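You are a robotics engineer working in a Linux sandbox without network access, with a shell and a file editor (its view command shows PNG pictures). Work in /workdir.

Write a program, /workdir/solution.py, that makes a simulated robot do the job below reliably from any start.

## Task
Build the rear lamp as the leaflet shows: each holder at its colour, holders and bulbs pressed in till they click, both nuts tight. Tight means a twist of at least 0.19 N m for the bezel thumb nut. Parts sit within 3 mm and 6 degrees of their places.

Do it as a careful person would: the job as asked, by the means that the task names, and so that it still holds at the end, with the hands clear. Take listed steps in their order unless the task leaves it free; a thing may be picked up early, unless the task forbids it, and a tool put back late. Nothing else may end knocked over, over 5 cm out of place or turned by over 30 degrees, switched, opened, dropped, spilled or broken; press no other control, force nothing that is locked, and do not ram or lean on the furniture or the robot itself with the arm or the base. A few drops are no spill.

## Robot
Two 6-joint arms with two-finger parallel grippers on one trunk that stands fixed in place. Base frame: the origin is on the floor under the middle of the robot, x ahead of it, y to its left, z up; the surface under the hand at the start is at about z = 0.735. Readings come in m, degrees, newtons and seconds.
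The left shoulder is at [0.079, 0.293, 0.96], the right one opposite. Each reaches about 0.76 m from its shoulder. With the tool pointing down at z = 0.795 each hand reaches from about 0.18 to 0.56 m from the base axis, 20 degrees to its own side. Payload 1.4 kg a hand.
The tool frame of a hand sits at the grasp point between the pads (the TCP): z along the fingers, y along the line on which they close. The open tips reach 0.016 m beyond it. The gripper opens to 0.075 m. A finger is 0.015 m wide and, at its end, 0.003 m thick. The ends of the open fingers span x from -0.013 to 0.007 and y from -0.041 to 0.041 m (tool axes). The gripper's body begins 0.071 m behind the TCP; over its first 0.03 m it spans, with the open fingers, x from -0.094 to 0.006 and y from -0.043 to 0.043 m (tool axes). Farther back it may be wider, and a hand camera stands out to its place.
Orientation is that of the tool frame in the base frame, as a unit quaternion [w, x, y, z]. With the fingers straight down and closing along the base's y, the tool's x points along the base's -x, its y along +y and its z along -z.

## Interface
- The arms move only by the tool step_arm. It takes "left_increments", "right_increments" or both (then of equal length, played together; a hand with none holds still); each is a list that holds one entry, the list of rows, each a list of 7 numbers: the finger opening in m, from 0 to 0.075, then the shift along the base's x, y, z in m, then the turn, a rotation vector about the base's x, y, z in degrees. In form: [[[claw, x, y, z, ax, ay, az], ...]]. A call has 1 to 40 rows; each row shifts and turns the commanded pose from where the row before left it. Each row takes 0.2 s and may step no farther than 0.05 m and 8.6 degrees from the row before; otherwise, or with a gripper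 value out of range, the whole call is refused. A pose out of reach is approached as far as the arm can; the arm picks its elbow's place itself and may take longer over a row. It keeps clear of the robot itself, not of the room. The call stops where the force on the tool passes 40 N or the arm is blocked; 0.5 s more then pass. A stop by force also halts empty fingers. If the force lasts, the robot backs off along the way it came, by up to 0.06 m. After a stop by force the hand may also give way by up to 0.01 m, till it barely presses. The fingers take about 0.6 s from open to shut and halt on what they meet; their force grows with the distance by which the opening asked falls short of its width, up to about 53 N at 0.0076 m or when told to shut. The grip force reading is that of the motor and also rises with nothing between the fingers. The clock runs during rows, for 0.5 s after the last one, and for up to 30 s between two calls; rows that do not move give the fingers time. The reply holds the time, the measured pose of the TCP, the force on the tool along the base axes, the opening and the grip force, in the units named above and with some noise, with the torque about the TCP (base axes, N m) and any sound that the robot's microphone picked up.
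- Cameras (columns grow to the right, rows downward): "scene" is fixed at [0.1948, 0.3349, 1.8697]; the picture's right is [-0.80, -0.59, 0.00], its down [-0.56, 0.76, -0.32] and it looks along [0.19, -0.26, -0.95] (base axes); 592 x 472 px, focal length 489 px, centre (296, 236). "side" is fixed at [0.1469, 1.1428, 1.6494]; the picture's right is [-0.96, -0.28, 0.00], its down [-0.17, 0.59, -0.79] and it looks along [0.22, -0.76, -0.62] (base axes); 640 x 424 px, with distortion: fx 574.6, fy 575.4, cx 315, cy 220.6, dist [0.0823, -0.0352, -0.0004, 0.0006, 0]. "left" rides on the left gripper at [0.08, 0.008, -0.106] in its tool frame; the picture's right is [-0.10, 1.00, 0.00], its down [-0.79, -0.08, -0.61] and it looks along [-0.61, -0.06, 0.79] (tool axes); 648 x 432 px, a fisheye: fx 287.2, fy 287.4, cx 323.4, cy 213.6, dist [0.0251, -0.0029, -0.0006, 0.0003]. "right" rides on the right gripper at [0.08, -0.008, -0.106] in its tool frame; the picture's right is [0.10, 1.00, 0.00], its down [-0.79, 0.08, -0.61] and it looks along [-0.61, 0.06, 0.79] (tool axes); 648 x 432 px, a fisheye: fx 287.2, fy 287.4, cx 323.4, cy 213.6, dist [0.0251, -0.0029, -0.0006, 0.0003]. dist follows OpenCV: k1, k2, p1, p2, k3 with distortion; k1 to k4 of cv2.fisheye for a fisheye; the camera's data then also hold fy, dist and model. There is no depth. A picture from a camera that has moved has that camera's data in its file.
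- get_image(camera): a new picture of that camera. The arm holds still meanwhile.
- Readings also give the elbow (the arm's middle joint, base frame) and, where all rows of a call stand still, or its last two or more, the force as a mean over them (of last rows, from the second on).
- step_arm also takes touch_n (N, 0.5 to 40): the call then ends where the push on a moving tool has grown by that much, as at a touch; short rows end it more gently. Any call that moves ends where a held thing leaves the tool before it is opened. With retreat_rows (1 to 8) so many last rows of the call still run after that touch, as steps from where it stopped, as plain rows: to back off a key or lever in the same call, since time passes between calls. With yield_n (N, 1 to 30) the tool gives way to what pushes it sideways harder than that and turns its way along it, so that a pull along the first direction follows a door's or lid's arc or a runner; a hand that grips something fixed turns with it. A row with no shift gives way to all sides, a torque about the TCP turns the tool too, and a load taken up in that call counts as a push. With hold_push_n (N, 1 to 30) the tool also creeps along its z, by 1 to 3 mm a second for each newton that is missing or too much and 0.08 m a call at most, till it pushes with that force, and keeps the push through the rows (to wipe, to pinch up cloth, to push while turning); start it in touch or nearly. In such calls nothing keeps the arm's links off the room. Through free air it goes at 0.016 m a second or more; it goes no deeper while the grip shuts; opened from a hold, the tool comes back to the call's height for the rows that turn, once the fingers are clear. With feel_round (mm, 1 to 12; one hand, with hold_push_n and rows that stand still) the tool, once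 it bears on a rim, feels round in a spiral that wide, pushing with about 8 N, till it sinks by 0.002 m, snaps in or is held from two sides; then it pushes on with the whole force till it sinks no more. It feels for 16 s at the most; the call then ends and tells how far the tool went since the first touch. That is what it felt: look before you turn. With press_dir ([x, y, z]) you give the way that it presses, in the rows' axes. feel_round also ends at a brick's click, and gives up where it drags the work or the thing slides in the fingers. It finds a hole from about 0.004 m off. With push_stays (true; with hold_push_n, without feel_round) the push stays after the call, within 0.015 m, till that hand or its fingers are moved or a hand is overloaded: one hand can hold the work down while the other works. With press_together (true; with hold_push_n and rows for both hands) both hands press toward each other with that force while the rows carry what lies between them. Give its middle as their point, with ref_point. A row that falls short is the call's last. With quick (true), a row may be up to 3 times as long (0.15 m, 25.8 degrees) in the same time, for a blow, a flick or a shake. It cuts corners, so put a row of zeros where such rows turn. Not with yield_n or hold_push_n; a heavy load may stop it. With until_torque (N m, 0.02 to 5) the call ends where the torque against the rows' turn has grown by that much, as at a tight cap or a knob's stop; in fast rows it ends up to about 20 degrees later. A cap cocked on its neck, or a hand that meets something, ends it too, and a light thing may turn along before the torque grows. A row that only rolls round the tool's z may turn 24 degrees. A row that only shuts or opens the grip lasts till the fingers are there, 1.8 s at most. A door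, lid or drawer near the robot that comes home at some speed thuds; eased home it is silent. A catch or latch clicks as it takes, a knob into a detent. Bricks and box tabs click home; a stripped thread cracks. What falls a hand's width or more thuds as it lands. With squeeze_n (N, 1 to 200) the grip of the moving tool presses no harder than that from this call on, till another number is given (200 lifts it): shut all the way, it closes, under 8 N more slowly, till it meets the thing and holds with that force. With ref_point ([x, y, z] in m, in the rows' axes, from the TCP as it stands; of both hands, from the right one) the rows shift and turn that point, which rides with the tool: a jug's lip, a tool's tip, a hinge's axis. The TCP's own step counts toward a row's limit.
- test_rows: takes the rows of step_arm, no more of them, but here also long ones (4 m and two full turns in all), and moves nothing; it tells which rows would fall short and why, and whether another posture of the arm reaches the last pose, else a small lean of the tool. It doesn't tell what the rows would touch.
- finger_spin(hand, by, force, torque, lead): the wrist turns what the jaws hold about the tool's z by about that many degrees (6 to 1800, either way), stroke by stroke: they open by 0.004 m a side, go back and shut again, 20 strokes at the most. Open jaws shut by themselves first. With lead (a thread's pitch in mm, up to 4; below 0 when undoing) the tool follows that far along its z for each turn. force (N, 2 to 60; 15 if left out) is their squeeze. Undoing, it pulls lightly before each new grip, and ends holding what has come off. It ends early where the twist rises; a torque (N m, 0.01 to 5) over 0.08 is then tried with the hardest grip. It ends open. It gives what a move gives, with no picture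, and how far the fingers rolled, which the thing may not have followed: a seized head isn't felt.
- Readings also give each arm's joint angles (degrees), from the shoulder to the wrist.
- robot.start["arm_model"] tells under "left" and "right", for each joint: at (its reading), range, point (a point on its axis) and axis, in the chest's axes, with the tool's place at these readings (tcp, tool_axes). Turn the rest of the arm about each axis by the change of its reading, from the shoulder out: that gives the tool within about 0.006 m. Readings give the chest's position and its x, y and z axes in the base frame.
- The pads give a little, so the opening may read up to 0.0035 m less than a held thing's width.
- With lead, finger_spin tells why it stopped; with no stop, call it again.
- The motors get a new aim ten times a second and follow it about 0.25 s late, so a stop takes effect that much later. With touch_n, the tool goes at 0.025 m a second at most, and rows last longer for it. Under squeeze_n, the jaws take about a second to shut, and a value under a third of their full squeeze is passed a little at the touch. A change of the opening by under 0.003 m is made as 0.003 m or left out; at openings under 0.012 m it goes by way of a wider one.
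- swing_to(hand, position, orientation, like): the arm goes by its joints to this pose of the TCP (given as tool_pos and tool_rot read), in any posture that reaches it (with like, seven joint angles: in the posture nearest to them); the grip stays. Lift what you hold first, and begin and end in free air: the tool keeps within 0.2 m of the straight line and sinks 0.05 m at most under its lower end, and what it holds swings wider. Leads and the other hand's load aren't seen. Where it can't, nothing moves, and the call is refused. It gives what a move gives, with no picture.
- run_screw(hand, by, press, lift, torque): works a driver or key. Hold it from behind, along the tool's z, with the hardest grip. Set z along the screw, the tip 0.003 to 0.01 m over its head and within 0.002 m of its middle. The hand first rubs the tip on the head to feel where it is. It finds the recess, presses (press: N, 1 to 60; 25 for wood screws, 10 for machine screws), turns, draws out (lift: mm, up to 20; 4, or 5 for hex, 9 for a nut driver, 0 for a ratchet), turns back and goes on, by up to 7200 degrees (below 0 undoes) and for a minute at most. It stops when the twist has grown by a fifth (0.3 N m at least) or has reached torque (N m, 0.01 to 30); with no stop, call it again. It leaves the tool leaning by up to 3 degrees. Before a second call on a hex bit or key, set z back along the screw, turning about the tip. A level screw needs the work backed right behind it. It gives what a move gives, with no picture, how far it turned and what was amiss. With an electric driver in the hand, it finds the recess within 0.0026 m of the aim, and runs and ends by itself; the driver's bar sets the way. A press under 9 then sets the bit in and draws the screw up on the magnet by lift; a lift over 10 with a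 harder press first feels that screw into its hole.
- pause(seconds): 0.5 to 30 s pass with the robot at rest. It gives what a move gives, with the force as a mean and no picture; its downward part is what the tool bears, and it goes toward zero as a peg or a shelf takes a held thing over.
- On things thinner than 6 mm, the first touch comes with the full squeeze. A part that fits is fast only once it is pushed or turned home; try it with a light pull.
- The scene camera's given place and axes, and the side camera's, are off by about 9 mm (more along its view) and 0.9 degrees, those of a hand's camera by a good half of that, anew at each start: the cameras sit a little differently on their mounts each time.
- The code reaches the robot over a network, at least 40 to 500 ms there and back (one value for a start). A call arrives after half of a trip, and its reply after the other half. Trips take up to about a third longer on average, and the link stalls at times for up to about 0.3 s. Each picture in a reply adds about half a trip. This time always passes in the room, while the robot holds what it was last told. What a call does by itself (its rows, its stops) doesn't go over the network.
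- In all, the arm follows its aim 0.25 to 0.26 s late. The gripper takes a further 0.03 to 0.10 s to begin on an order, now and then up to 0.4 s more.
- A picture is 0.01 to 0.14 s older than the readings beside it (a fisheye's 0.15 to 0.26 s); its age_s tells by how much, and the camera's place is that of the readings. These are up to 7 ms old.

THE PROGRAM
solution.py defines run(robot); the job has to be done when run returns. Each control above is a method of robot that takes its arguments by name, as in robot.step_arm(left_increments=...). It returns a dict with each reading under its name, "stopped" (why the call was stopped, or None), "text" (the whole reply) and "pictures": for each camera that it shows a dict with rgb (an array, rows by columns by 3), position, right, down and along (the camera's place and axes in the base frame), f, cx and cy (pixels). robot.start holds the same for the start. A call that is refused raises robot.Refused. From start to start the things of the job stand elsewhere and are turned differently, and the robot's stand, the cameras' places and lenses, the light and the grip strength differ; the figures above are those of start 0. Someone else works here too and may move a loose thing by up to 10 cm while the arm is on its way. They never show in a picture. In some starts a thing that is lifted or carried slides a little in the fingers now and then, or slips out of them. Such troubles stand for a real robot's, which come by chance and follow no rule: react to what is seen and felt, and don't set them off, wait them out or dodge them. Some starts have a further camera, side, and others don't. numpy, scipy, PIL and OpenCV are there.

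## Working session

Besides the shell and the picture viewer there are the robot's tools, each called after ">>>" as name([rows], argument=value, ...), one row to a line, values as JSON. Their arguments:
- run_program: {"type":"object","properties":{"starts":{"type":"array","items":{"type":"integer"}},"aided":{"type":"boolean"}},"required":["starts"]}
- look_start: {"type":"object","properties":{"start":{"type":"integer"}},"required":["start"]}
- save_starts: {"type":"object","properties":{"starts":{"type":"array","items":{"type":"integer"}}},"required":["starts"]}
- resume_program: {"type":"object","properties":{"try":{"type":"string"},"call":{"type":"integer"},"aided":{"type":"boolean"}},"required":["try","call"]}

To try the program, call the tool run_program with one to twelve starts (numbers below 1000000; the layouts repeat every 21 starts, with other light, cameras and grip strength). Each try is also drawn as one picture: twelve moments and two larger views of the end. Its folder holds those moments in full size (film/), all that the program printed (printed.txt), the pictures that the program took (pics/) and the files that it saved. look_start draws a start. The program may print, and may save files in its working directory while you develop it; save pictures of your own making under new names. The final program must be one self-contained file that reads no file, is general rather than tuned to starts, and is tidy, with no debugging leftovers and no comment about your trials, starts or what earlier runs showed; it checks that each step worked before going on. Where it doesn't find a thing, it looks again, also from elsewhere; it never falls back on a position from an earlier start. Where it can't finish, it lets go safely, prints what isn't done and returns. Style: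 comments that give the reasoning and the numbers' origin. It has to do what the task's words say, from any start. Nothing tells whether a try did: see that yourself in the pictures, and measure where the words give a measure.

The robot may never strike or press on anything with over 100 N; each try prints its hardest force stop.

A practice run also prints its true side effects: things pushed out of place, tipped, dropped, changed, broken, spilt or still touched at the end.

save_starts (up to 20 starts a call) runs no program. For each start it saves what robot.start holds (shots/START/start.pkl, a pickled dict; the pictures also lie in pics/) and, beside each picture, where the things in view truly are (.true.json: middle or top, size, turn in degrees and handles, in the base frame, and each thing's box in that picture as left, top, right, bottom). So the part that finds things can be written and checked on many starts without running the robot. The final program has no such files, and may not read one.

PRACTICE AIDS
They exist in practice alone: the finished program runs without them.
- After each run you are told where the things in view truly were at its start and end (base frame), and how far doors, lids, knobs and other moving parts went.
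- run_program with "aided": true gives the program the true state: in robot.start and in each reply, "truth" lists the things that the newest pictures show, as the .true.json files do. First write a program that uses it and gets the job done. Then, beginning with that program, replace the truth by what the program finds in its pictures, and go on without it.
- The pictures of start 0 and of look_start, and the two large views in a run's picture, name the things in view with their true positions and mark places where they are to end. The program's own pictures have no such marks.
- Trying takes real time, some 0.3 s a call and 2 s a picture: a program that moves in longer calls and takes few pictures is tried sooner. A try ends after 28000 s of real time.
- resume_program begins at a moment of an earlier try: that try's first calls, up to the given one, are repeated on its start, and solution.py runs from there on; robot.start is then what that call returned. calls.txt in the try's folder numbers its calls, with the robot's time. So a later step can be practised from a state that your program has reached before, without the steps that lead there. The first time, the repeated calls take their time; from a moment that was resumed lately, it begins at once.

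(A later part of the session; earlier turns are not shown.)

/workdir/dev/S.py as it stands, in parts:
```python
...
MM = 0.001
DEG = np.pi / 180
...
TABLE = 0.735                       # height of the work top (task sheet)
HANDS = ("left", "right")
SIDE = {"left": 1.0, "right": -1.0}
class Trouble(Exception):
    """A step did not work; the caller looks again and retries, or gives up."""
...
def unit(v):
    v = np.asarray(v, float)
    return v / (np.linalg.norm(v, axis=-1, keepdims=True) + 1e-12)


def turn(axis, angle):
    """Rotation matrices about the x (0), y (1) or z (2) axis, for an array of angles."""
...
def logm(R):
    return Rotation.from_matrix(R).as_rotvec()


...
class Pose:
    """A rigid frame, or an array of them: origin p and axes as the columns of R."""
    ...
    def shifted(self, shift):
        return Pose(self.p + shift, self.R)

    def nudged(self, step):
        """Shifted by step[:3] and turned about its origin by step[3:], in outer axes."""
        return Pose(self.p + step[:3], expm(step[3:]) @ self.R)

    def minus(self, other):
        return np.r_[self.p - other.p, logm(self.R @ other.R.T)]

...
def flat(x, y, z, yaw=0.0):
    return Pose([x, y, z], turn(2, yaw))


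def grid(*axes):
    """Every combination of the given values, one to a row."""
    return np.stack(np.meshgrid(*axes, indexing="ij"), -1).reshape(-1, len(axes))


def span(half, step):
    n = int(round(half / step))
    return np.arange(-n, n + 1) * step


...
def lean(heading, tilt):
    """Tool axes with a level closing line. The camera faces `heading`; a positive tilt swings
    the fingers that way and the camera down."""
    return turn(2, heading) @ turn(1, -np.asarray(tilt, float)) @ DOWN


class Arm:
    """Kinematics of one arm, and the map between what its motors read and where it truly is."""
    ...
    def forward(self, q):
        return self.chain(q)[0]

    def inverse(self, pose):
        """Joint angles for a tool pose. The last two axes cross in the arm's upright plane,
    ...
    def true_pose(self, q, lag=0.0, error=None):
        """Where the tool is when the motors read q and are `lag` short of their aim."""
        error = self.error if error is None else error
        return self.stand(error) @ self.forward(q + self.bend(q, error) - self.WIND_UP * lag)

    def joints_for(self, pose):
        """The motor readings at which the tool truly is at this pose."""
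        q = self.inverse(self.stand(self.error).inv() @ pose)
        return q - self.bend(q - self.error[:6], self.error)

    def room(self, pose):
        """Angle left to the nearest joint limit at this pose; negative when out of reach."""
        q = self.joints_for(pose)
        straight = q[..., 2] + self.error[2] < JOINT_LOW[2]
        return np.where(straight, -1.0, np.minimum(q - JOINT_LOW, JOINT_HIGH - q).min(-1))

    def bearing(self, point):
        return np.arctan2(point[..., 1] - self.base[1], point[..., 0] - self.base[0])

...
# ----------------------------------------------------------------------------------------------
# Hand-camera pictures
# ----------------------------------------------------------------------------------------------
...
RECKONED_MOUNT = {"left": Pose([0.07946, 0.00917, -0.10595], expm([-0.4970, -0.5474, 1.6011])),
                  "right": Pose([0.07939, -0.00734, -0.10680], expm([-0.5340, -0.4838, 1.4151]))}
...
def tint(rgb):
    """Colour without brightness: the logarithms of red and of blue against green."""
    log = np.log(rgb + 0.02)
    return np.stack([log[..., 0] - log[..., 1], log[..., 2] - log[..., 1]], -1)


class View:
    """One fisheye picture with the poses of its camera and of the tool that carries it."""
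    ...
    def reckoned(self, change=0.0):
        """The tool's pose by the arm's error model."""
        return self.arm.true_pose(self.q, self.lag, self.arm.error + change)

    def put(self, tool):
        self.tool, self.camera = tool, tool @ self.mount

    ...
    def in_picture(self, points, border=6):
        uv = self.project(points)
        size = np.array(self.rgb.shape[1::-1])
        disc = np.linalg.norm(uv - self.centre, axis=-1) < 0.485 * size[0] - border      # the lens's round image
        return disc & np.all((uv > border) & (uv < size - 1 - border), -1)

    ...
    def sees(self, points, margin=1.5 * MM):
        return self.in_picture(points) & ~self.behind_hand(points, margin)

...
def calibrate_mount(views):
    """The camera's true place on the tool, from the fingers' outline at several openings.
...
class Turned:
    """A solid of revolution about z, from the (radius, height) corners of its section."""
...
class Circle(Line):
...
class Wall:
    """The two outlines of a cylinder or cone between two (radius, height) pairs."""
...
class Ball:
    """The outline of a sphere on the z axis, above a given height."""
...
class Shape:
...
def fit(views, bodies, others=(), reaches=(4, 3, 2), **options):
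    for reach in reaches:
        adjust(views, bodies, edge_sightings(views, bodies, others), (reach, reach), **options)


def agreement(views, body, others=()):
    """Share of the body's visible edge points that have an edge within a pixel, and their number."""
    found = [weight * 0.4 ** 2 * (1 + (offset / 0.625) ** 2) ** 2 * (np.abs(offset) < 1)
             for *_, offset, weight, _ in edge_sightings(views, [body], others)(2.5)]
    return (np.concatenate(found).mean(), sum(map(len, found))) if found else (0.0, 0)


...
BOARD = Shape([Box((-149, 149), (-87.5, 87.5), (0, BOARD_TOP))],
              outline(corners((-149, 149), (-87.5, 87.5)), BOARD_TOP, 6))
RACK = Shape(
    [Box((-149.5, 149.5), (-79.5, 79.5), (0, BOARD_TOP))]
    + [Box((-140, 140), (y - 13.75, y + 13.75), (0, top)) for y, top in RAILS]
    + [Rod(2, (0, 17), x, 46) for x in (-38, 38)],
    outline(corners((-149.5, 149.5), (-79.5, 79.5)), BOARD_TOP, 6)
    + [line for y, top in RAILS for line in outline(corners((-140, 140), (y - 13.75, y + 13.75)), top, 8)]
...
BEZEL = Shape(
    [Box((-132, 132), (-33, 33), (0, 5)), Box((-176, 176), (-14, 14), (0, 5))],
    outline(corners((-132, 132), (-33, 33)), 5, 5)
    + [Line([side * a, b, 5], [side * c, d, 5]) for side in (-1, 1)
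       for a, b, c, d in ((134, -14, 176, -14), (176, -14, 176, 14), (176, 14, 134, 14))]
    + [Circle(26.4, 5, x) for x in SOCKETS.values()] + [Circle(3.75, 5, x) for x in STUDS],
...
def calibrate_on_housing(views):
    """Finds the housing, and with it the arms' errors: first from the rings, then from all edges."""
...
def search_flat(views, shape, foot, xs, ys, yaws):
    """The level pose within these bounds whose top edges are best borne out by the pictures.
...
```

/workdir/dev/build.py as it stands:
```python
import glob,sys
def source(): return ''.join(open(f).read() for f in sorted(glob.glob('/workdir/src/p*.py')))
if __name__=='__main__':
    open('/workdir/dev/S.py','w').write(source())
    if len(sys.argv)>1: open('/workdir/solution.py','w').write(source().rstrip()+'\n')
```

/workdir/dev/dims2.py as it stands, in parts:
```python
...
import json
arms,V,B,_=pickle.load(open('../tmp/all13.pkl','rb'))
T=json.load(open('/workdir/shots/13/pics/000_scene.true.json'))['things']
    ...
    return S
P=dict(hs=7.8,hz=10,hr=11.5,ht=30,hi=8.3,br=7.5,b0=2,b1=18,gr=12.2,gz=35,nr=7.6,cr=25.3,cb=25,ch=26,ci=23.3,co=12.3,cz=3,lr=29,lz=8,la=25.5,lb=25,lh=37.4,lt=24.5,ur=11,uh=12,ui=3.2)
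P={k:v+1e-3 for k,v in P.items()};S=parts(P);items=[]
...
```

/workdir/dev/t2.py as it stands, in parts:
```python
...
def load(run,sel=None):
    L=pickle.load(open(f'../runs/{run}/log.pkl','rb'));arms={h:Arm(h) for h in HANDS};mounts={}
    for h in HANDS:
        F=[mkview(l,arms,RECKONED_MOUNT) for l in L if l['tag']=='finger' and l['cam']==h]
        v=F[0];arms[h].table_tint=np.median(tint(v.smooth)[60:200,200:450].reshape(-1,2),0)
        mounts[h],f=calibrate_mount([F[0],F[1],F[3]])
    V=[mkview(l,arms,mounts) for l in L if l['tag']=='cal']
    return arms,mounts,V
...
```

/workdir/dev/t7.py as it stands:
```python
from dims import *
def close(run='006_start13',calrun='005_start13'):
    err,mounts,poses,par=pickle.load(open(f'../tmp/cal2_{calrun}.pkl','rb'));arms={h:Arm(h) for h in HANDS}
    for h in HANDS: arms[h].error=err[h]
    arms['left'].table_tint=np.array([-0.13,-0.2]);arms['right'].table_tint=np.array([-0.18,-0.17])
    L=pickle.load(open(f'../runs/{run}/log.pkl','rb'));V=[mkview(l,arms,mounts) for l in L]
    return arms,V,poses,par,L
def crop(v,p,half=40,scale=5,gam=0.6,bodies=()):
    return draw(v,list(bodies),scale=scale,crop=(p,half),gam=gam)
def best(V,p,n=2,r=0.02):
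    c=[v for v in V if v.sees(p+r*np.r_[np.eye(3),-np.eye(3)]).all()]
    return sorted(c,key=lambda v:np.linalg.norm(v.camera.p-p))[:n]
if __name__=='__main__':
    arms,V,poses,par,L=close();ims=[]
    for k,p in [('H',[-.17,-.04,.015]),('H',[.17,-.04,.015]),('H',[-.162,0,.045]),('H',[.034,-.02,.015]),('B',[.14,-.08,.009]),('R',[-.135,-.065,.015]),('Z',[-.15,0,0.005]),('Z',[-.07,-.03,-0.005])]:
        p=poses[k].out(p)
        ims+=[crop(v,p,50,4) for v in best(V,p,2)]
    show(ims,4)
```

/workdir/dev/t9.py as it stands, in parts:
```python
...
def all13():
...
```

View /workdir/tmp/m.png

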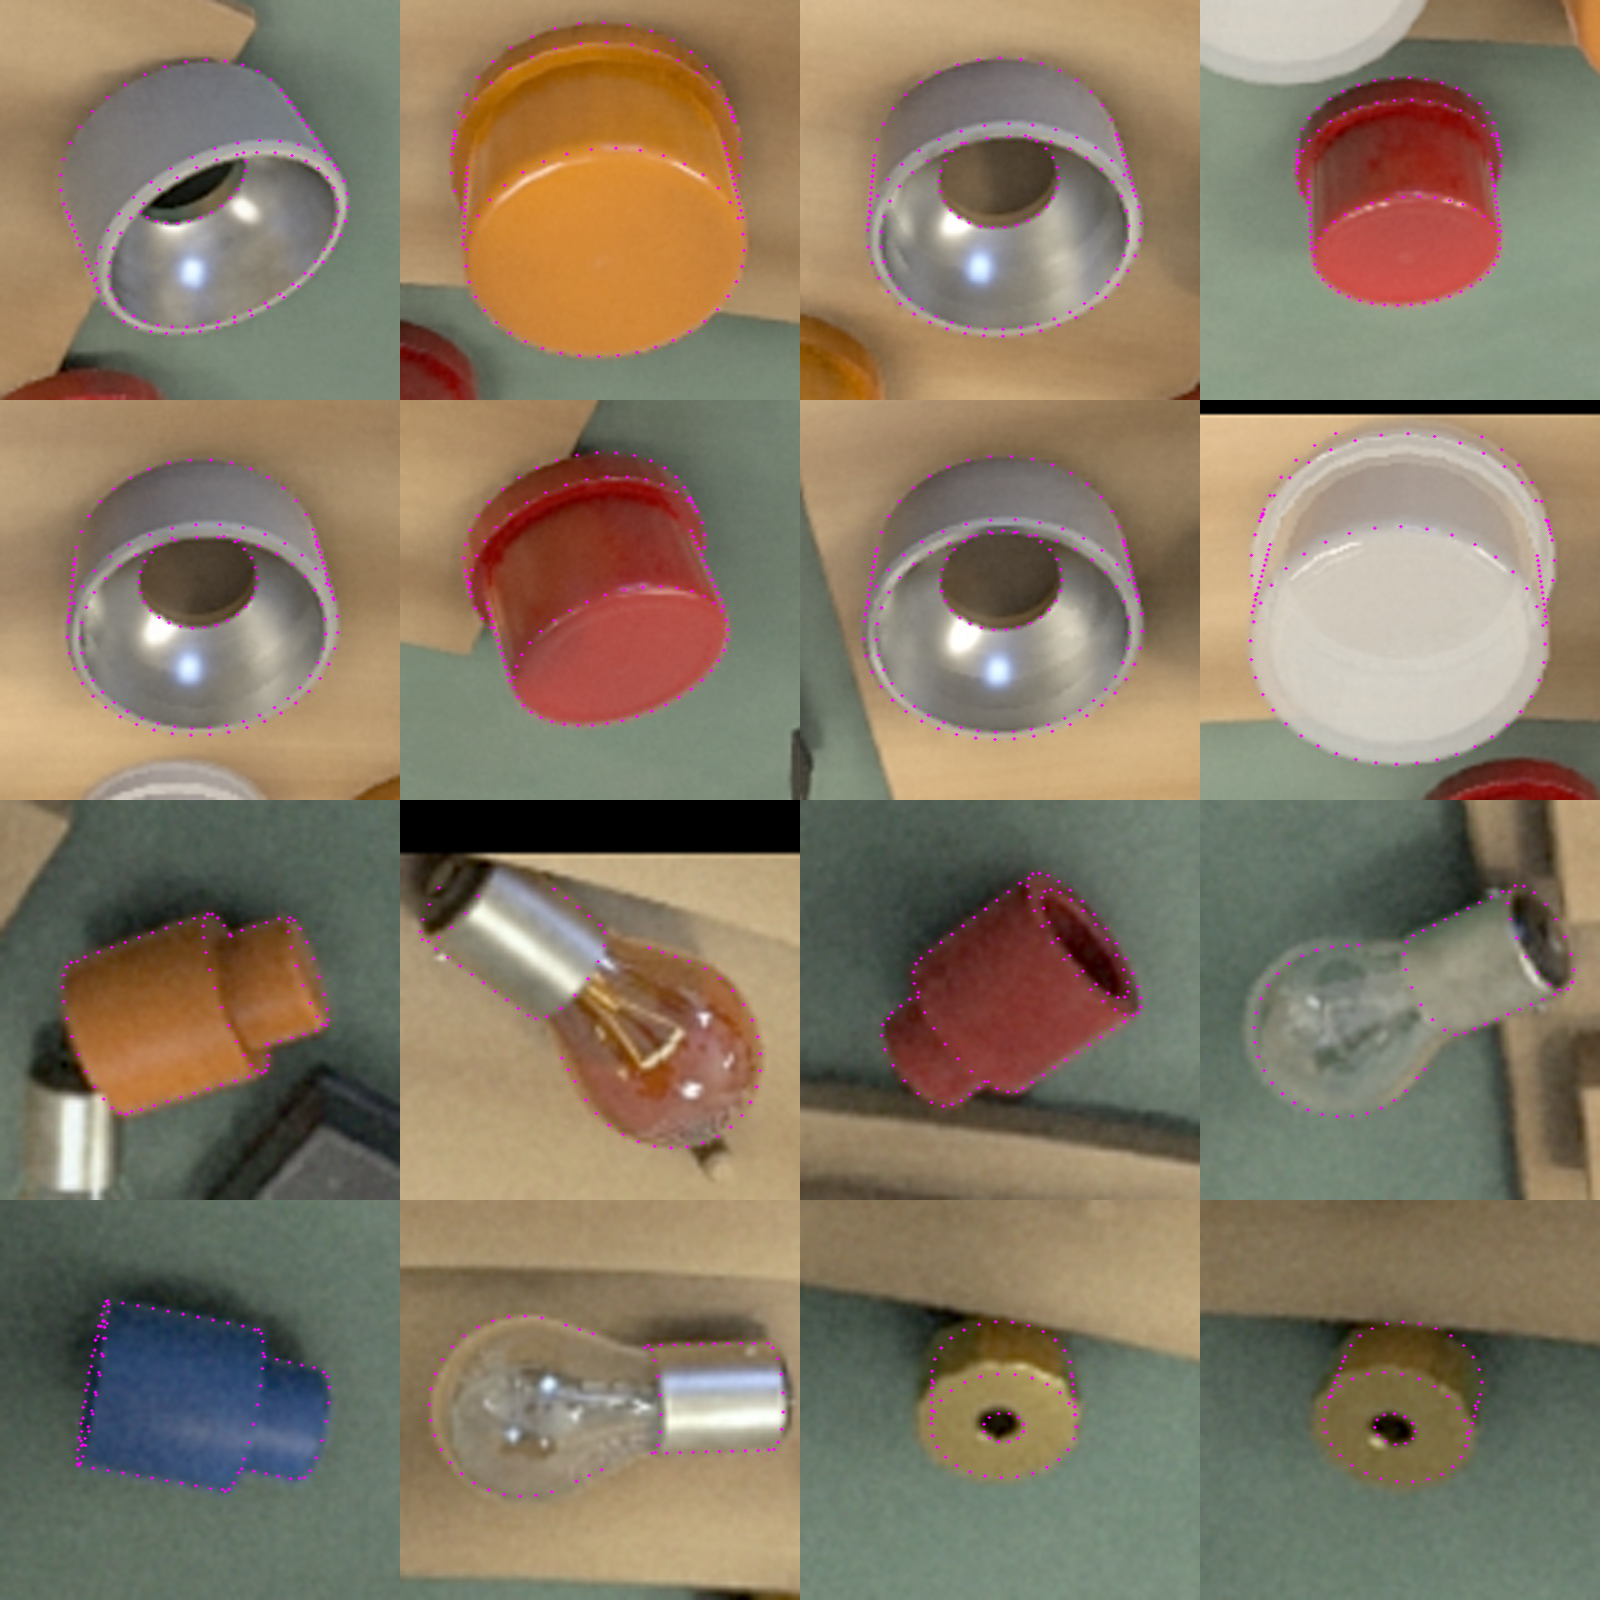

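```bash
cd /workdir/dev; sed -i 's/ur=11,uh=12,ui=3.2/ur=12.3,uh=12,ui=2.6/; s/b0=2,b1=18/b0=1.6,b1=17.7/' dims2.py; python3 dims2.py | grep -E "hs=|^nut"; head -75 ../runs/006_start13/out.txt | cut -c1-150
```

```text
hs=7.84(0.05)  hz=10.23(0.06)  hr=11.34(0.04)  ht=30.06(0.06)  hi=8.59(0.20)  br=7.44(0.05)  b0=1.64(0.52)  b1=17.86(0.52)  gr=12.16(0.06)  gz=34.65(0.52)  nr=7.39(0.17)  cr=25.22(0.03)  cb=25.19(0.05)  ch=25.96(0.06)  ci=22.87(0.04)  co=11.98(0.05)  cz=6.01(0.09)  lr=28.92(0.04)  lz=8.57(0.08)  la=25.70(0.06)  lb=25.06(0.05)  lh=37.19(0.07)  lt=24.45(0.04)  ur=12.36(0.07)  uh=12.27(0.18)  ui=3.09(0.11)
nut 0 190 [-2.   -1.16 -0.56  0.18  1.44] [0.   0.04 0.15]
nut 1 420 [-2.   -1.   -0.41  0.24  1.09] [0.01 0.03 0.12]
nut 2 168 [-2.   -1.   -0.11  0.48  1.15] [0.01 0.02 0.1 ]
nut 3 168 [-1.77 -0.81 -0.23  0.31  1.28] [0.01 0.04 0.23]
nut [ 637.33 -252.86  741.  ] 0.0 [  0.35 479.  ]
nut [ 637.91 -333.55  741.  ] 0.0 [  0.32 468.  ]
left go dp [-2.4  0.9  0.4] dq [-0.09 -0.33  0.49  0.04  0.    0.2 ] F [0.2, -0.6, -0.7]
   still dp [-2.6  1.   0.4] dq [-0.09 -0.33  0.49  0.04  0.    0.3 ] F [0.4, -0.5, 0.3]
   still dp [-2.6  1.   0.4] dq [-0.09 -0.33  0.49  0.04  0.    0.3 ] F [0.3, -1.0, -0.5]
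   still dp [-2.6  1.   0.4] dq [-0.09 -0.33  0.49  0.04  0.    0.3 ] F [0.8, -0.6, 0.1]
   creep [-0.0929 -0.4314  0.5079 -0.1156 -0.1077  0.0205] -0.2000000000000003
   creep [-0.3899 -0.4077  0.3313 -0.2567 -0.2448 -0.1913] -0.4000000000000006
   creep [-0.5223 -0.6352  0.1738 -0.5959 -0.2243 -0.2726] -0.6000000000000009
   creep [-0.7235 -0.805   0.0942 -0.9344 -0.4997 -0.5759] -0.8000000000000012
   creep [-0.8035 -0.982  -0.1953 -1.1611 -0.7352 -0.7026] -1.0000000000000013
   creep [-0.9973 -1.0443 -0.4823 -1.2502 -0.9464 -1.1176] -1.2000000000000017
   creep [-1.3284 -1.4949 -0.6475 -1.5107 -0.995  -1.3294] -1.400000000000002
   creep [-1.4057 -1.4925 -0.9182 -1.7189 -1.316  -1.5987] -1.6000000000000023
   creep [-1.5822 -1.689  -1.2269 -1.7634 -1.4801 -1.6646] -1.8000000000000025
   creep [-1.9539 -1.8453 -1.3071 -1.8607 -1.7121 -1.7471] -2.0000000000000027
   creep [-2.0357 -2.4636 -1.2607 -2.5673 -1.8522 -1.6811] -2.2000000000000033
   creep [-2.1974 -2.4534 -1.4443 -2.6141 -2.1516 -2.1168] -2.4000000000000035
left go dp [-3.   0.9  1.8] dq [-0.09 -0.73  0.69  0.14 -0.1   0.3 ] F [-2.7, 2.7, 0.6]
   still dp [-1.5 -0.2  1.9] dq [-0.09 -0.53  0.29  0.04 -0.1   0.3 ] F [-0.8, -0.1, 0.0]
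   still dp [-1.5 -0.2  1.9] dq [-0.09 -0.53  0.29  0.04 -0.1   0.3 ] F [-0.8, 0.4, 0.4]
   still dp [-1.5 -0.2  1.9] dq [-0.09 -0.53  0.29  0.04 -0.1   0.3 ] F [-1.2, 0.3, 0.3]
   creep [ 0.1519 -0.4888  0.6012 -0.0046 -0.039   0.1379] 0.2000000000000003
   creep [ 0.28   -0.2011  0.6555  0.1325  0.275   0.2656] 0.4000000000000006
   creep [ 0.4284 -0.156   1.1695  0.0131  0.4831  0.228 ] 0.6000000000000009
   creep [ 0.666  -0.0097  1.529   0.0567  0.6478  0.7198] 0.8000000000000012
   creep [0.87   0.2062 1.5402 0.5915 0.7395 0.7762] 1.0000000000000013
   creep [0.895  0.634  1.6035 0.8353 1.0822 0.8734] 1.2000000000000017
   creep [1.1822 0.9911 1.7508 1.0279 1.3185 1.1802] 1.400000000000002
   creep [1.2884 1.1501 1.7601 1.1916 1.5615 1.3405] 1.6000000000000023
   creep [1.5187 1.2432 2.0866 1.4323 1.685  1.7048] 1.8000000000000025
   creep [1.8405 1.4389 2.1946 1.6689 1.8682 1.6532] 2.0000000000000027
   creep [2.1715 1.6833 2.4894 1.7793 2.0121 1.7031] 2.2000000000000033
   creep [2.1827 1.85   2.5974 1.9513 2.2097 1.9291] 2.4000000000000035
left go dp [-2.9  3.6  1.1] dq [ 0.11 -0.83  1.09 -0.06  0.2  -0.  ] F [-1.4, 0.7, -0.9]
   dither 1 dp [-1.5  1.2 -0.2] dq [ 0.01 -0.33  0.59 -0.26  0.   -0.  ] F [0.4, -0.2, 0.2]
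   still dp [-1.6  1.2 -0.3] dq [ 0.01 -0.23  0.59 -0.26  0.   -0.  ] F [-0.1, -0.1, 0.0]
left go dp [-1.8  4.7 -1. ] dq [ 0.41 -0.63  1.29 -0.56  0.   -0.4 ] F [-0.8, 1.1, 0.1]
   dither 2 dp [-2.3  1.  -0.9] dq [-0.19 -0.33  0.79 -0.46  0.1   0.1 ] F [-0.3, 0.2, 0.0]
   still dp [-2.3  1.  -0.9] dq [-0.19 -0.33  0.79 -0.46  0.1   0.1 ] F [0.2, -0.1, 0.3]
left go dp [ 0.8 -0.7  1.5] dq [-0.09 -0.43  0.19 -0.26  0.1  -0.  ] F [-0.9, 0.6, 0.5]
   dither 1 dp [-1.7  2.8 -1.3] dq [ 0.11 -0.23  0.79 -0.36  0.   -0.2 ] F [-2.1, 1.4, -0.2]
   still dp [-1.7  2.3 -1.2] dq [ 0.11 -0.33  0.79 -0.46  0.   -0.2 ] F [-0.3, 0.8, -0.7]
left go dp [-2.9  3.8  0.9] dq [ 0.11 -0.83  1.09 -0.16  0.   -0.2 ] F [-0.2, 2.3, 0.1]
   dither 2 dp [-2.1  1.4 -0.2] dq [-0.09 -0.53  0.79 -0.36  0.1   0.1 ] F [-0.2, 0.6, 0.2]
   still dp [-2.1  1.5 -0.1] dq [-0.09 -0.53  0.79 -0.26  0.1  -0.  ] F [-0.1, 0.5, 0.0]
right go dp [-1.9 -1.7  2.4] dq [ 0.09 -0.73  0.49  0.24 -0.1  -0.1 ] F [-0.3, -0.4, 0.5]
   still dp [-2.  -0.7  2. ] dq [ 0.19 -0.73  0.59  0.04 -0.1  -0.2 ] F [0.3, -0.4, 0.3]
   still dp [-2.  -0.7  2. ] dq [ 0.19 -0.73  0.59  0.04 -0.1  -0.2 ] F [0.1, -0.4, 1.1]
   still dp [-2.  -0.7  2. ] dq [ 0.19 -0.73  0.59  0.04 -0.1  -0.2 ] F [-0.1, 0.0, 0.7]
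   creep [ 0.1286 -0.7605  0.683  -0.3134 -0.2652 -0.3097] -0.2000000000000003
   creep [-0.1159 -0.628   0.1865 -0.205  -0.2351 -0.2805] -0.4000000000000006
   creep [-0.2163 -0.7073  0.058  -0.4946 -0.5402 -0.5767] -0.6000000000000009
   creep [-0.5288 -0.7272 -0.0925 -0.9029 -0.6272 -0.7305] -0.8000000000000012
   creep [-0.5183 -0.765  -0.4678 -1.057  -1.0804 -0.8371] -1.0000000000000013
   creep [-0.8089 -1.0629 -0.452  -1.4329 -0.9514 -1.0144] -1.2000000000000017
   creep [-0.9729 -1.3145 -0.7121 -1.6315 -1.342  -1.4487] -1.400000000000002
   creep [-1.0046 -1.5503 -0.9775 -1.7761 -1.585  -1.6176] -1.6000000000000023
   creep [-1.3943 -1.6038 -1.3335 -1.7734 -1.4665 -1.4811] -1.8000000000000025
   creep [-1.568  -1.7815 -1.5157 -2.0824 -1.9777 -2.1091] -2.0000000000000027
   creep [-1.9287 -1.697  -1.9373 -2.113  -1.9764 -2.214 ] -2.2000000000000033
   creep [-2.0933 -2.0995 -1.8271 -2.6187 -2.1376 -2.245 ] -2.4000000000000035
right go dp [-0.3  1.6  1.4] dq [ 0.39 -0.33  0.09 -0.16 -0.4  -0.2 ] F [0.3, 1.6, 0.4]
   still dp [0.  0.9 1.1] dq [ 0.29 -0.33  0.19 -0.16 -0.4  -0.2 ] F [-0.1, -0.3, -1.1]
   still dp [0.  0.9 1.1] dq [ 0.29 -0.33  0.19 -0.16 -0.4  -0.2 ] F [-1.1, -0.4, -0.5]
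   still dp [0.  0.9 1.1] dq [ 0.29 -0.33  0.19 -0.16 -0.4  -0.2 ] F [-0.1, 1.2, 0.2]
   creep [ 0.3689 -0.1721  0.4396 -0.2282 -0.1076  0.0658] 0.2000000000000003
   creep [0.3894 0.0423 0.6056 0.1055 0.2753 0.0472] 0.4000000000000006
   creep [0.6238 0.3227 0.681  0.3658 0.2566 0.2837] 0.6000000000000009
   creep [0.7162 0.459  0.8483 0.4165 0.6225 0.8142] 0.8000000000000012
   creep [0.934  0.5599 1.1589 0.5841 0.7104 1.004 ] 1.0000000000000013
   creep [1.2966 0.9714 1.3954 0.7262 0.8847 1.0132] 1.2000000000000017
   creep [1.3541 0.9862 1.4363 0.9856 1.3642 1.1206] 1.400000000000002
   creep [1.7903 1.3825 1.5652 1.5839 1.3009 1.2062] 1.6000000000000023
   creep [1.726  1.4455 1.6713 1.6259 1.7263 1.5461] 1.8000000000000025
   creep [1.9982 1.5533 2.2459 1.8113 1.6914 1.5409] 2.0000000000000027
   creep [2.0844 1.786  2.2491 2.0366 2.086  1.9513] 2.2000000000000033
```

```bash
cd /workdir; cat >> src/p4_parts.py <<'EOF'
HOLDER = Shape(
    [Turned([(0, 0), (7.85, 0), (7.85, 10.2), (11.35, 10.2), (11.35, 30), (8.6, 30), (8.6, 15), (0, 15)])],
    [Circle(7.55, 0.3), Wall((7.85, 0), (7.85, 10.2)), Circle(11.35, 10.2), Wall((11.35, 10.2), (11.35, 30)),
     Circle(11.35, 30), Circle(8.6, 30)])

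GLOBE = [(12.15 * np.cos(a), 34.8 + 12.15 * np.sin(a)) for a in np.linspace(-22, 90, 9) * DEG]
BULB = Shape(
    [Turned([(0, 1.7), (7.45, 1.7), (7.45, 18), *GLOBE])],
    [Circle(7.45, 1.7), Wall((7.45, 1.7), (7.45, 18)), Circle(7.45, 18), Wall((7.4, 20), GLOBE[0]), Ball(12.15, 34.8, GLOBE[0][1])])

CUP = Shape(
    [Turned([(12, 0), (25.2, 0), (25.2, 26), (22.9, 26), (19, 13), (12, 6)])],
    [Circle(25.2, 0.3), Wall((25.2, 0), (25.2, 26)), Circle(25.2, 25.7), Circle(22.9, 26), Circle(12, 6)])

LENS = Shape(
    [Turned([(0, 0), (28.9, 0), (28.9, 8.6), (25.7, 8.6), (25, 37.3), (0, 37.3)])],
    [Circle(28.9, 0), Circle(28.9, 8.6), Wall((28.9, 0), (28.9, 8.6)), Wall((25.7, 8.6), (25.05, 36.2)), Circle(24.45, 37.2)])

NUT = Shape(
    [Turned([(2.8, 0), (12.3, 0), (12.3, 12), (2.8, 12)])],
    [Circle(12.3, 0), Circle(12.3, 12), Wall((12.3, 0), (12.3, 12)), Circle(2.8, 12)])


EOF
cat > src/p6_rig.py <<'EOF'
# ----------------------------------------------------------------------------------------------
# Moving. Poses are true ones; the arm's model turns them into what the motors have to read.
# ----------------------------------------------------------------------------------------------

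WIDE = 0.075
DROOP = np.array([0, -0.4, 0.6, -0.15, 0, 0]) * DEG      # where the joints come to rest, against their aim


class Rig:
    def __init__(self, robot):
        self.robot, self.reply = robot, robot.start
        self.arms = {hand: Arm(hand) for hand in HANDS}
        self.mount = dict(RECKONED_MOUNT)
        self.aim = {hand: self.reading(hand) for hand in HANDS}       # the commanded poses
        self.opening = {hand: WIDE for hand in HANDS}
        self.sounds = ""

    def reading(self, hand):
        turned = Rotation.from_quat(np.roll(self.reply[hand + "_tool_rot"], -1))
        return Pose(self.reply[hand + "_tool_pos"], turned.as_matrix())

    def joints(self, hand):
        return self.arms[hand].inverse(self.reading(hand))

    def lag(self, hand):
        return self.arms[hand].inverse(self.aim[hand]) - self.joints(hand)

    def tool(self, hand):
        return self.arms[hand].true_pose(self.joints(hand), self.lag(hand))

    def width(self, hand):
        return self.reply[hand + "_gripper_width"]

    def look(self, hand):
        picture = self.robot.get_image(camera=hand)["pictures"][hand]
        arm = self.arms[hand]
        return View(picture, arm, self.mount[hand], self.width(hand), arm.inverse(self.aim[hand]))

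    def call(self, control, **arguments):
        try:
            self.reply = getattr(self.robot, control)(**arguments)
        except self.robot.Refused as refusal:
            raise Trouble(f"{control} was refused: {refusal}")
        return self.reply

    def play(self, paths, **options):
        """Sends the hands through lists of commanded poses. Returns why they stopped, or None."""
        longest = max(map(len, paths.values()))
        for first in range(0, longest, 40):
            rows, aim = {}, dict(self.aim)
            for hand, path in paths.items():
                rows[hand + "_increments"] = [[]]
                for i in range(first, min(first + 40, longest)):
                    pose = path[min(i, len(path) - 1)]
                    step = pose.minus(aim[hand])
                    rows[hand + "_increments"][0].append([float(x) for x in (self.opening[hand], *step[:3], *step[3:] / DEG)])
                    aim[hand] = pose
            stopped = self.call("step_arm", **rows, **options)["stopped"]
            self.aim = aim
            if stopped:
                return stopped
        return None

    def aim_for(self, hand, pose, lag=-DROOP):
        arm = self.arms[hand]
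        return arm.joints_for(pose) + (1 + arm.WIND_UP) * lag

    def joint_path(self, hand, goals, pace=0.035):
        """Commanded poses along straight lines in joint space, within a row's limits."""
        arm, path = self.arms[hand], []
        q = arm.inverse(self.aim[hand])
        for goal in goals:
            fine = arm.forward(np.linspace(q, goal, 21))
            fastest = max(np.linalg.norm(np.diff(fine.p, axis=0), axis=1).max() / pace,
                          np.linalg.norm(logm(fine.R[1:] @ np.swapaxes(fine.R[:-1], 1, 2)), axis=1).max() / (230 * DEG * pace))
            path += [arm.forward(x) for x in np.linspace(q, goal, int(20 * fastest) + 2)[1:]]
            q = goal
        return path

    def go(self, hand, *poses, pace=0.035, rest=1, **options):
        path = self.joint_path(hand, [self.aim_for(hand, pose) for pose in poses], pace)
        return self.play({hand: path + path[-1:] * rest}, **options)

    def line_path(self, hand, goal, pace):
        """Commanded poses that take the tool straight from where it is to the goal."""
        here, lag, arm = self.tool(hand), self.lag(hand), self.arms[hand]
        step = goal.minus(here)
        n = int(max(np.linalg.norm(step[:3]), np.linalg.norm(step[3:]) * 0.27) / pace) + 1
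        return [arm.forward(self.aim_for(hand, here.nudged(step * (i + 1) / n), lag)) for i in range(n)]

    def line(self, hand, goal, pace=0.01, rest=0, **options):
        path = self.line_path(hand, goal, pace)
        return self.play({hand: path + path[-1:] * rest}, **options)

    def settle(self, hand, goal, within=0.8 * MM, tries=4):
        """Every move ends about a millimetre off at random, so small ones follow until one fits."""
        for _ in range(tries):
            off = goal.minus(self.tool(hand))
            if np.linalg.norm(off[:3]) < within and np.linalg.norm(off[3:]) < 1 * DEG:
                break
            self.line(hand, goal, rest=1)

    def set_fingers(self, hand, opening, **options):
        self.opening[hand] = float(np.clip(opening, 0, WIDE))
        self.play({hand: [self.aim[hand]] * 3}, **options)


EOF
cd dev; python3 build.py; cat > lab.py <<'EOF'
"""dev helpers for trials"""
import sys,pickle,time,os
from S import *
np.set_printoptions(precision=2,suppress=True,linewidth=200)
s6=np.r_[[MM]*3,[DEG]*3];sc=np.r_[[DEG]*6,[MM]*3,[DEG]*6]
OUT=None
def say(*a):
    global OUT
    if OUT is None: OUT=open('out.txt','w')
    print(*a,file=OUT,flush=True)
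def aimed(arm,target,heading,tilt,dist):
    """tool pose whose camera sees target in the middle of its free field"""
    R=lean(heading,tilt);m=RECKONED_MOUNT[arm.hand];d=R@unit([-0.36,0,0.93])
    return Pose(target-d*dist-R@m.p,R)
def park(g,h):
    p=np.array([0.27,SIDE[h]*0.45,0.95]);g.go(h,Pose(p,lean(g.arms[h].bearing(p),0)))
def survey(g):
    V=[]
    for h in HANDS: park(g,h)
    for h in HANDS:
        a=g.arms[h];s=SIDE[h];p=np.array([0.27,s*0.1,0.86]);g.go(h,Pose(p,lean(a.bearing(p),-25*DEG)),rest=2)
        F=[g.look(h)]
        for w in (0.03,0.055): g.set_fingers(h,w);F.append(g.look(h))
        g.set_fingers(h,WIDE)
        a.table_tint=np.median(tint(F[0].smooth)[60:200,200:450].reshape(-1,2),0)
        g.mount[h],f=calibrate_mount(F);say(h,'mount',f,g.mount[h].minus(RECKONED_MOUNT[h])/s6)
        for x,y,hd,t,d in SURVEY:
            pose=aimed(a,np.array([x,s*y,0.75]),s*hd*DEG,t*DEG,d)
            assert a.room(pose)>3*DEG,(x,y,hd)
            g.go(h,pose,rest=2);V.append(g.look(h))
        park(g,h)
    return V
SURVEY=[(.45,.0,-70,0,.24),(.46,-.03,-20,10,.25),(.43,.02,30,-10,.26),(.45,.08,0,-25,.24),(.55,.05,-15,15,.25),(.45,.1,-100,-15,.27),(.47,.15,-60,-25,.25),
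        (.58,.22,-10,10,.24),(.48,.3,50,-10,.24),(.46,.3,-10,-25,.25),(.6,.36,-20,10,.23),(.47,.42,-60,-15,.24),(.6,.48,15,10,.24),(.45,.52,20,-20,.24),(.52,.52,70,0,.25)]
def furnish(g,V):
    H=calibrate_on_housing(V);arms=list(g.arms.values())
    for v in V: v.put(v.reckoned())
    ac=-np.pi/2+span(20*DEG,0.7*DEG)
    B=[H,search_flat(V,BOARD,TABLE,(0.4,0.62),(0.2,0.55),ac),search_flat(V,RACK,TABLE,(0.4,0.62),(-0.55,-0.2),np.r_[ac,ac+np.pi]),search_flat(V,BEZEL,0.759,(0.5,0.72),(-0.2,0.2),ac)]
    fit(V,B,arms=arms,reaches=(3,3,2))
    say('res',(np.array([v.tool.minus(v.reckoned()) for v in V])/s6).std(0),[np.round(agreement(V,b,B),2) for b in B])
    for a in arms: say(a.hand,a.error/sc)
    for b in B: say(b.pose.p*1000,b.pose.yaw/DEG)
    return B
def dump(name,g,**k):
    for v in k.get('V',[]): v.cache={}
    r=g.robot;g.robot=None;rep=g.reply;g.reply={a:b for a,b in rep.items() if a!='pictures'}
    pickle.dump(dict(g=g,**k),open(name,'wb'));g.robot=r;g.reply=rep
if __name__=='__main__':
    a=Arm('left')
    for x,y,hd,t,d in SURVEY:
        p=aimed(a,np.array([x,y,0.75]),hd*DEG,t*DEG,d);print(p.p,a.room(p)/DEG,a.joints_for(p)/DEG)
EOF
python3 lab.py
```

```text
[0.44 0.   0.87] -57.29577951308232 [-40.52  73.17  13.59  92.86  -0.6  -29.49]
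[ 0.43 -0.03  0.87] 18.375373124675328 [-41.09  56.42  43.97  69.62   2.96  20.9 ]
[0.44 0.02 0.89] -57.29577951308232 [-28.94  72.3   13.59  99.11  -9.19  58.51]
[0.49 0.07 0.86] -57.29577951308232 [-22.85  80.41  13.6  109.24  -9.94  20.74]
[0.51 0.05 0.87] 24.434860092158303 [-28.99  55.72  46.43  62.71   3.16  13.65]
[0.44 0.08 0.9 ] 4.567105763403094 [-39.75  52.39  51.49  83.43  12.52 -59.48]
[0.48 0.11 0.87] -57.29577951308232 [-30.98  78.79  13.6  109.65  11.51 -26.89]
[0.55 0.22 0.86] 17.985834908207895 [-9.71 59.8  39.99 69.78 -0.22 -0.25]
[0.5  0.3  0.87] 5.3194740869956325 [ 7.04 57.6  47.03 82.68 -6.82 42.54]
[0.5  0.28 0.87] -57.29577951308232 [ -3.72  78.99  13.61 112.33   2.66  -5.73]
[0.58 0.36 0.86] -57.29577951308232 [  5.82  74.23  13.58  82.73  -4.28 -25.49]
[0.47 0.4  0.87] 15.148141396580922 [  2.62  48.66  65.52  72.85  13.5  -61.79]
[0.58 0.46 0.86] -57.29577951308232 [17.53 73.98 13.58 81.97 -0.14 -2.54]
[0.48 0.52 0.86] -57.29577951308232 [ 26.35  78.78  13.6  107.44   2.66  -5.82]
[0.52 0.51 0.88] -57.29577951308232 [27.26 73.   13.59 93.15  0.38 42.74]
```

```bash
cd /workdir/dev; cat > plan_survey.py <<'EOF'
from lab import *
arms,V,B,_=pickle.load(open('../tmp/all13.pkl','rb'));v=V[0];v.opening=0.075
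a=Arm('left');rng=np.random.default_rng(0)
G=grid(np.arange(0.33,0.77,0.03),np.arange(-0.03,0.68,0.04),[0.755]);wG=np.where((G[:,0]>0.68)&(G[:,1]<0.2),0.0,1.0)*np.where((G[:,0]<0.38)|(G[:,0]>0.68),0.6,1)
Hs=[flat(x,y,0.755,-np.pi/2).out([[s*MM,0,0] for s in SOCKETS.values()]) for x in(.42,.51) for y in (-.12,0,.12)]
C=[]
while len(C)<4000:
    b,r,z,hd,t=rng.choice(np.arange(-50,50,5)),rng.choice(np.arange(.34,.6,.02)),rng.choice([.87,.9,.93]),rng.choice(np.arange(-90,91,15)),rng.choice(np.arange(-30,31,10))
    p=a.base+r*np.array([np.cos(b*DEG),np.sin(b*DEG),0]);p[2]=z;pose=Pose(p,lean((b+hd)*DEG,t*DEG))
    if a.room(pose)<8*DEG or p[1]<-0.1 or abs(a.joints_for(pose)[4])>0.7: continue
    hand=pose.out([[-.094,y,-.057] for y in(-.05,.05)]+[[0,0,0.02],[.1,0,-.09]])
    if hand[:,2].min()<0.85 or (hand[:,0]>0.62).any() or np.abs(hand[:,1]).max()>0.62: continue
    v.put(pose);d=np.linalg.norm(G-v.camera.p,axis=1);ok=v.sees(G,4*MM)&v.in_picture(G,20)
    q=ok*np.clip(0.24/d,0,1)**4*((v.camera.p[2]-0.755)/d)
    hq=np.array([(v.in_picture(h,25)&v.sees(h,8*MM)&(np.linalg.norm(h-v.camera.p,axis=1)<0.36)).sum() for h in Hs])
    qj=a.joints_for(pose);m0=a.true_pose(qj);J=np.transpose([a.true_pose(qj,0,a.error+e).minus(m0)/1e-6 for e in 1e-6*np.eye(15)])*Arm.ERROR_SD/VIEW_SD[:,None]
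    C.append(((b,round(r,2),z,hd,t),q,hq,J.T@J,unit((v.camera.p-G))))
def val(S):
    q=sum(c[1] for c in S);s=(wG*np.log(0.15+np.minimum(q,2.5))).sum()/wG.sum()*10
    s+=0.1*np.linalg.slogdet(np.eye(15)+sum(c[3] for c in S))[1]
    for k in range(6):
        s+=0.05*np.linalg.slogdet(np.eye(15)+sum(c[3]*(c[2][k]>=2)*c[2][k]/4 for c in S))[1]+0.12*min(sum(c[2][k]>=3 for c in S),5)
    return s
S=[]
for i in range(14): S.append(max(C,key=lambda c:val(S+[c])))
for i in range(14): R=S[:i]+S[i+1:];S[i]=max(C,key=lambda c:val(R+[c]))
S.sort(key=lambda c:(c[0][0]//25,c[0][3]*(1 if c[0][0]//25%2 else -1)))
print([tuple(float(x) if 0<abs(x)<1 else int(x) for x in c[0]) for c in S]);print(np.array([c[2] for c in S]).T)
print(sum(c[1] for c in S).reshape(15,-1).round(1));print(sum(c[1]>0.05 for c in S).reshape(15,-1))
EOF
time python3 plan_survey.py
```

```text
[(-30, 0.42, 0.87, 90, -30), (-45, 0.4, 0.87, 75, 30), (-40, 0.42, 0.87, 45, 30), (-50, 0.52, 0.9, 45, 20), (-35, 0.38, 0.87, 30, 30), (-30, 0.54, 0.87, 30, 20), (-25, 0.5, 0.87, 0, 10), (-5, 0.38, 0.87, 30, -10), (20, 0.34, 0.87, -15, 10), (0, 0.46, 0.87, -30, 10), (5, 0.48, 0.87, -90, 0), (30, 0.48, 0.87, -90, -10), (25, 0.52, 0.87, 45, 20), (25, 0.48, 0.87, 90, -10)]
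[[2 3 4 4 3 0 3 0 0 0 0 0 0 0]
 [4 4 4 4 4 0 3 2 0 1 0 0 0 0]
 [3 4 4 3 4 0 1 4 2 3 0 0 0 0]
 [3 3 3 4 2 4 2 0 0 0 0 0 0 0]
 [3 4 4 4 3 4 4 2 0 1 0 0 0 0]
 [1 2 4 2 4 4 3 3 0 3 2 0 0 0]]
[[1.2 2.3 1.5 1.5 1.2 1.  1.  0.7 2.1 2.3 2.3 2.3 1.9 1.9 1.8 1.6 0.7 0.4]
 [3.3 3.2 3.3 3.3 2.2 2.3 3.2 2.6 2.  2.5 2.5 2.5 2.1 2.1 2.2 1.8 0.7 0.4]
 [4.  4.5 4.  3.8 3.8 2.9 3.  2.4 2.3 2.1 2.6 2.8 2.3 2.3 2.4 2.  1.9 0.4]
 [3.4 4.2 4.4 3.6 3.5 3.4 2.7 3.  2.2 2.2 2.7 2.7 1.9 2.3 2.3 2.6 2.  0.7]
 [2.7 3.4 3.7 3.8 2.8 2.8 2.4 2.5 3.  2.  2.1 2.8 2.3 2.3 3.  2.6 2.1 0.7]
 [3.1 2.7 2.3 3.2 3.3 3.3 2.7 2.6 2.7 2.6 1.6 2.7 1.9 1.8 3.  2.6 2.1 1.6]
 [2.6 3.  2.8 2.9 3.6 3.2 2.6 2.5 2.5 2.5 2.4 2.6 1.8 2.8 2.6 2.5 2.  1.6]
 [2.  2.5 2.8 2.5 2.7 2.7 2.3 2.7 2.7 2.3 2.4 2.4 2.4 2.6 2.4 1.5 1.4 1.1]
 [1.3 1.9 2.3 1.9 1.9 1.9 1.8 2.1 2.2 2.2 2.2 2.2 3.  2.8 1.6 1.8 1.  0.9]
 [1.1 1.4 1.6 1.3 1.4 1.3 1.4 1.7 1.2 2.  1.7 1.8 2.5 2.  1.4 1.4 1.1 0.9]
 [0.8 0.9 1.1 0.9 1.1 0.8 0.8 0.8 1.2 1.4 1.5 2.2 1.8 1.6 1.6 1.1 0.9 0.7]
 [0.6 0.7 0.8 0.4 0.7 0.6 0.6 0.8 0.9 1.1 1.1 1.7 1.4 1.2 1.2 0.9 0.5 0.5]
 [0.4 0.5 0.5 0.4 0.2 0.4 0.4 0.6 0.5 0.8 0.9 1.2 1.  0.9 0.9 0.6 0.4 0.3]
 [0.3 0.3 0.4 0.2 0.1 0.3 0.4 0.5 0.4 0.5 0.6 0.9 0.7 0.6 0.7 0.5 0.4 0.2]
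 [0.2 0.3 0.3 0.1 0.1 0.2 0.3 0.3 0.3 0.3 0.5 0.6 0.3 0.4 0.5 0.4 0.3 0.2]]
[[ 2  3  2  2  2  3  4  3  5  5  5  5  4  4  4  4  3  2]
 [ 5  5  5  5  4  5  7  6  4  5  5  5  4  4  4  4  3  2]
 [ 6  7  7  7  8  6  6  6  6  3  4  5  4  4  4  4  5  2]
 [ 6  8  8  8  8  8  6  7  5  5  4  4  3  4  4  5  5  3]
 [ 6  8  8  9  8  8  7  6  6  5  4  4  4  4  5  5  5  3]
 [ 8  8  7  8 10 10  8  6  6  4  4  4  3  3  5  5  4  4]
 [ 8  9  8  8 11 10  8  7  6  4  4  4  3  4  3  4  4  4]
 [ 7  9  9  8  9 10  7  8  6  4  4  4  4  4  3  2  3  3]
 [ 6  8  9  7  6  6  7  6  6  4  4  4  5  5  2  3  2  3]
 [ 6  7  7  6  5  5  5  5  4  6  3  4  5  4  2  3  3  3]
 [ 3  5  6  3  5  3  3  3  4  5  3  4  4  4  4  3  3  3]
 [ 3  3  4  2  3  3  3  4  4  3  2  3  3  3  4  3  2  3]
 [ 3  3  3  3  1  3  3  4  3  3  3  3  3  3  4  3  2  2]
 [ 3  3  3  1  1  3  4  4  2  2  3  3  3  3  4  4  3  2]
 [ 3  3  3  1  0  2  3  3  2  1  2  3  2  3  4  3  3  2]]
real	1m2.419s
user	1m2.423s
sys	0m0.108s
```

```bash
cd /workdir/dev; python3 - <<'EOF'
s=open('lab.py').read()
a=s.index("        for x,y,hd,t,d in SURVEY:\n            pose=aimed");b=s.index("        park(g,h)\n    return V")
s=s[:a]+"""        for b,r,z,hd,t in SURVEY:
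            p=a.base+r*turn(2,s*b*DEG)[:,0];p[2]=z
            g.go(h,Pose(p,lean(s*(b+hd)*DEG,t*DEG)),rest=2);V.append(g.look(h))
"""+s[b:]
a=s.index("SURVEY=[");b=s.index("def furnish")
s=s[:a]+"SURVEY=[(-30, 0.42, 0.87, 90, -30), (-45, 0.4, 0.87, 75, 30), (-40, 0.42, 0.87, 45, 30), (-50, 0.52, 0.9, 45, 20), (-35, 0.38, 0.87, 30, 30), (-30, 0.54, 0.87, 30, 20), (-25, 0.5, 0.87, 0, 10), (-5, 0.38, 0.87, 30, -10), (20, 0.34, 0.87, -15, 10), (0, 0.46, 0.87, -30, 10), (5, 0.48, 0.87, -90, 0), (30, 0.48, 0.87, -90, -10), (25, 0.52, 0.87, 45, 20), (25, 0.48, 0.87, 90, -10)]\n"+s[b:]
s=s[:s.index("if __name__")]
s+='''def restore(path,robot):
    d=pickle.load(open(path,'rb'));g=d['g'];g.robot=robot;g.reply=robot.start;return d
def st(g,h,tag=''):
    r=g.reply;t=g.tool(h)
    say(tag,'t',r['t'],'p',t.p*1000,'aim-read',(g.aim[h].p-g.reading(h).p)*1000,'F',r[h+'_force'],'w',r[h+'_gripper_width'],r[h+'_grasp_force'],'|',r['stopped'],'|',[l for l in r['text'].split('\\n') if not l.startswith(('left_','right_','t:','chest'))])
'''
open('lab.py','w').write(s)
EOF
cat > ../solution.py <<'EOF'
import sys; sys.path.insert(0,'/workdir/dev')
from lab import *
def run(robot):
    g=Rig(robot);V=survey(g);B=furnish(g,V);dump('state.pkl',g,V=V,B=B);say('calls done',g.reply['t'])
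    h='right';a=g.arms[h]
    for p in ([0.3,-0.1,0.77],[0.3,-0.5,0.77]):
        P=Pose(p,lean(a.bearing(np.array(p)),0));g.opening[h]=0.0
        g.go(h,P.shifted([0,0,0.1]),P);g.settle(h,P);st(g,h,'hover')
        g.line(h,P.shifted([0,0,-0.03]),pace=0.003,touch_n=4);st(g,h,'touch')
        g.play({h:[g.aim[h]]*3});st(g,h,'still')
        for i in range(4):
            g.play({h:[g.aim[h].shifted([0,0,0.003])]*2});st(g,h,'up3')
        g.play({h:[g.aim[h].shifted([0,0,0.03])]*2});st(g,h,'up30')
        g.aim[h]=a.forward(g.joints(h)-DROOP);g.settle(h,P.shifted([0,0,-0.012]));st(g,h,'hover')
        g.play({h:[g.aim[h]]*10},hold_push_n=10);st(g,h,'hold')
        g.play({h:[g.aim[h]]*10},hold_push_n=20);st(g,h,'hold')
        g.play({h:[g.aim[h]]*3});st(g,h,'still')
        g.play({h:[g.aim[h].shifted([0,0,0.03])]*2});st(g,h,'up30')
        g.aim[h]=a.forward(g.joints(h)-DROOP);g.go(h,P.shifted([0,0,0.1]))
    H=B[0];post={h:max([H.pose.out([x*MM,0,0.044]) for x in STUDS],key=lambda p:p[1]*SIDE[h]) for h in HANDS}
    G={h:Pose(post[h],lean(0,15*DEG)) for h in HANDS}
    for h in HANDS:
        g.opening[h]=0.04;g.go(h,G[h].shifted([0,0,0.1]));g.line(h,G[h].shifted([0,0,0.04]));g.settle(h,G[h].shifted([0,0,0.04]));g.line(h,G[h]);g.settle(h,G[h]);g.look(h)
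    for h in HANDS: g.set_fingers(h,0.0);st(g,h,'grip')
    g.play({h:g.line_path(h,G[h].shifted([0,0,0.015]),0.005) for h in HANDS});g.robot.pause(seconds=1)
    for h in HANDS: st(g,h,'lift')
    g.look('left')
    g.play({h:g.line_path(h,G[h].shifted([-0.1,0,0.015]),0.01) for h in HANDS})
    for h in HANDS: st(g,h,'carry')
    g.play({h:g.line_path(h,G[h].shifted([-0.1,0,-0.002]),0.004) for h in HANDS})
    for h in HANDS: st(g,h,'down')
    for h in HANDS: g.set_fingers(h,0.04)
    for h in HANDS: g.line(h,G[h].shifted([-0.1,0,0.1]));park(g,h)
EOF
```

```text
(no output)
```

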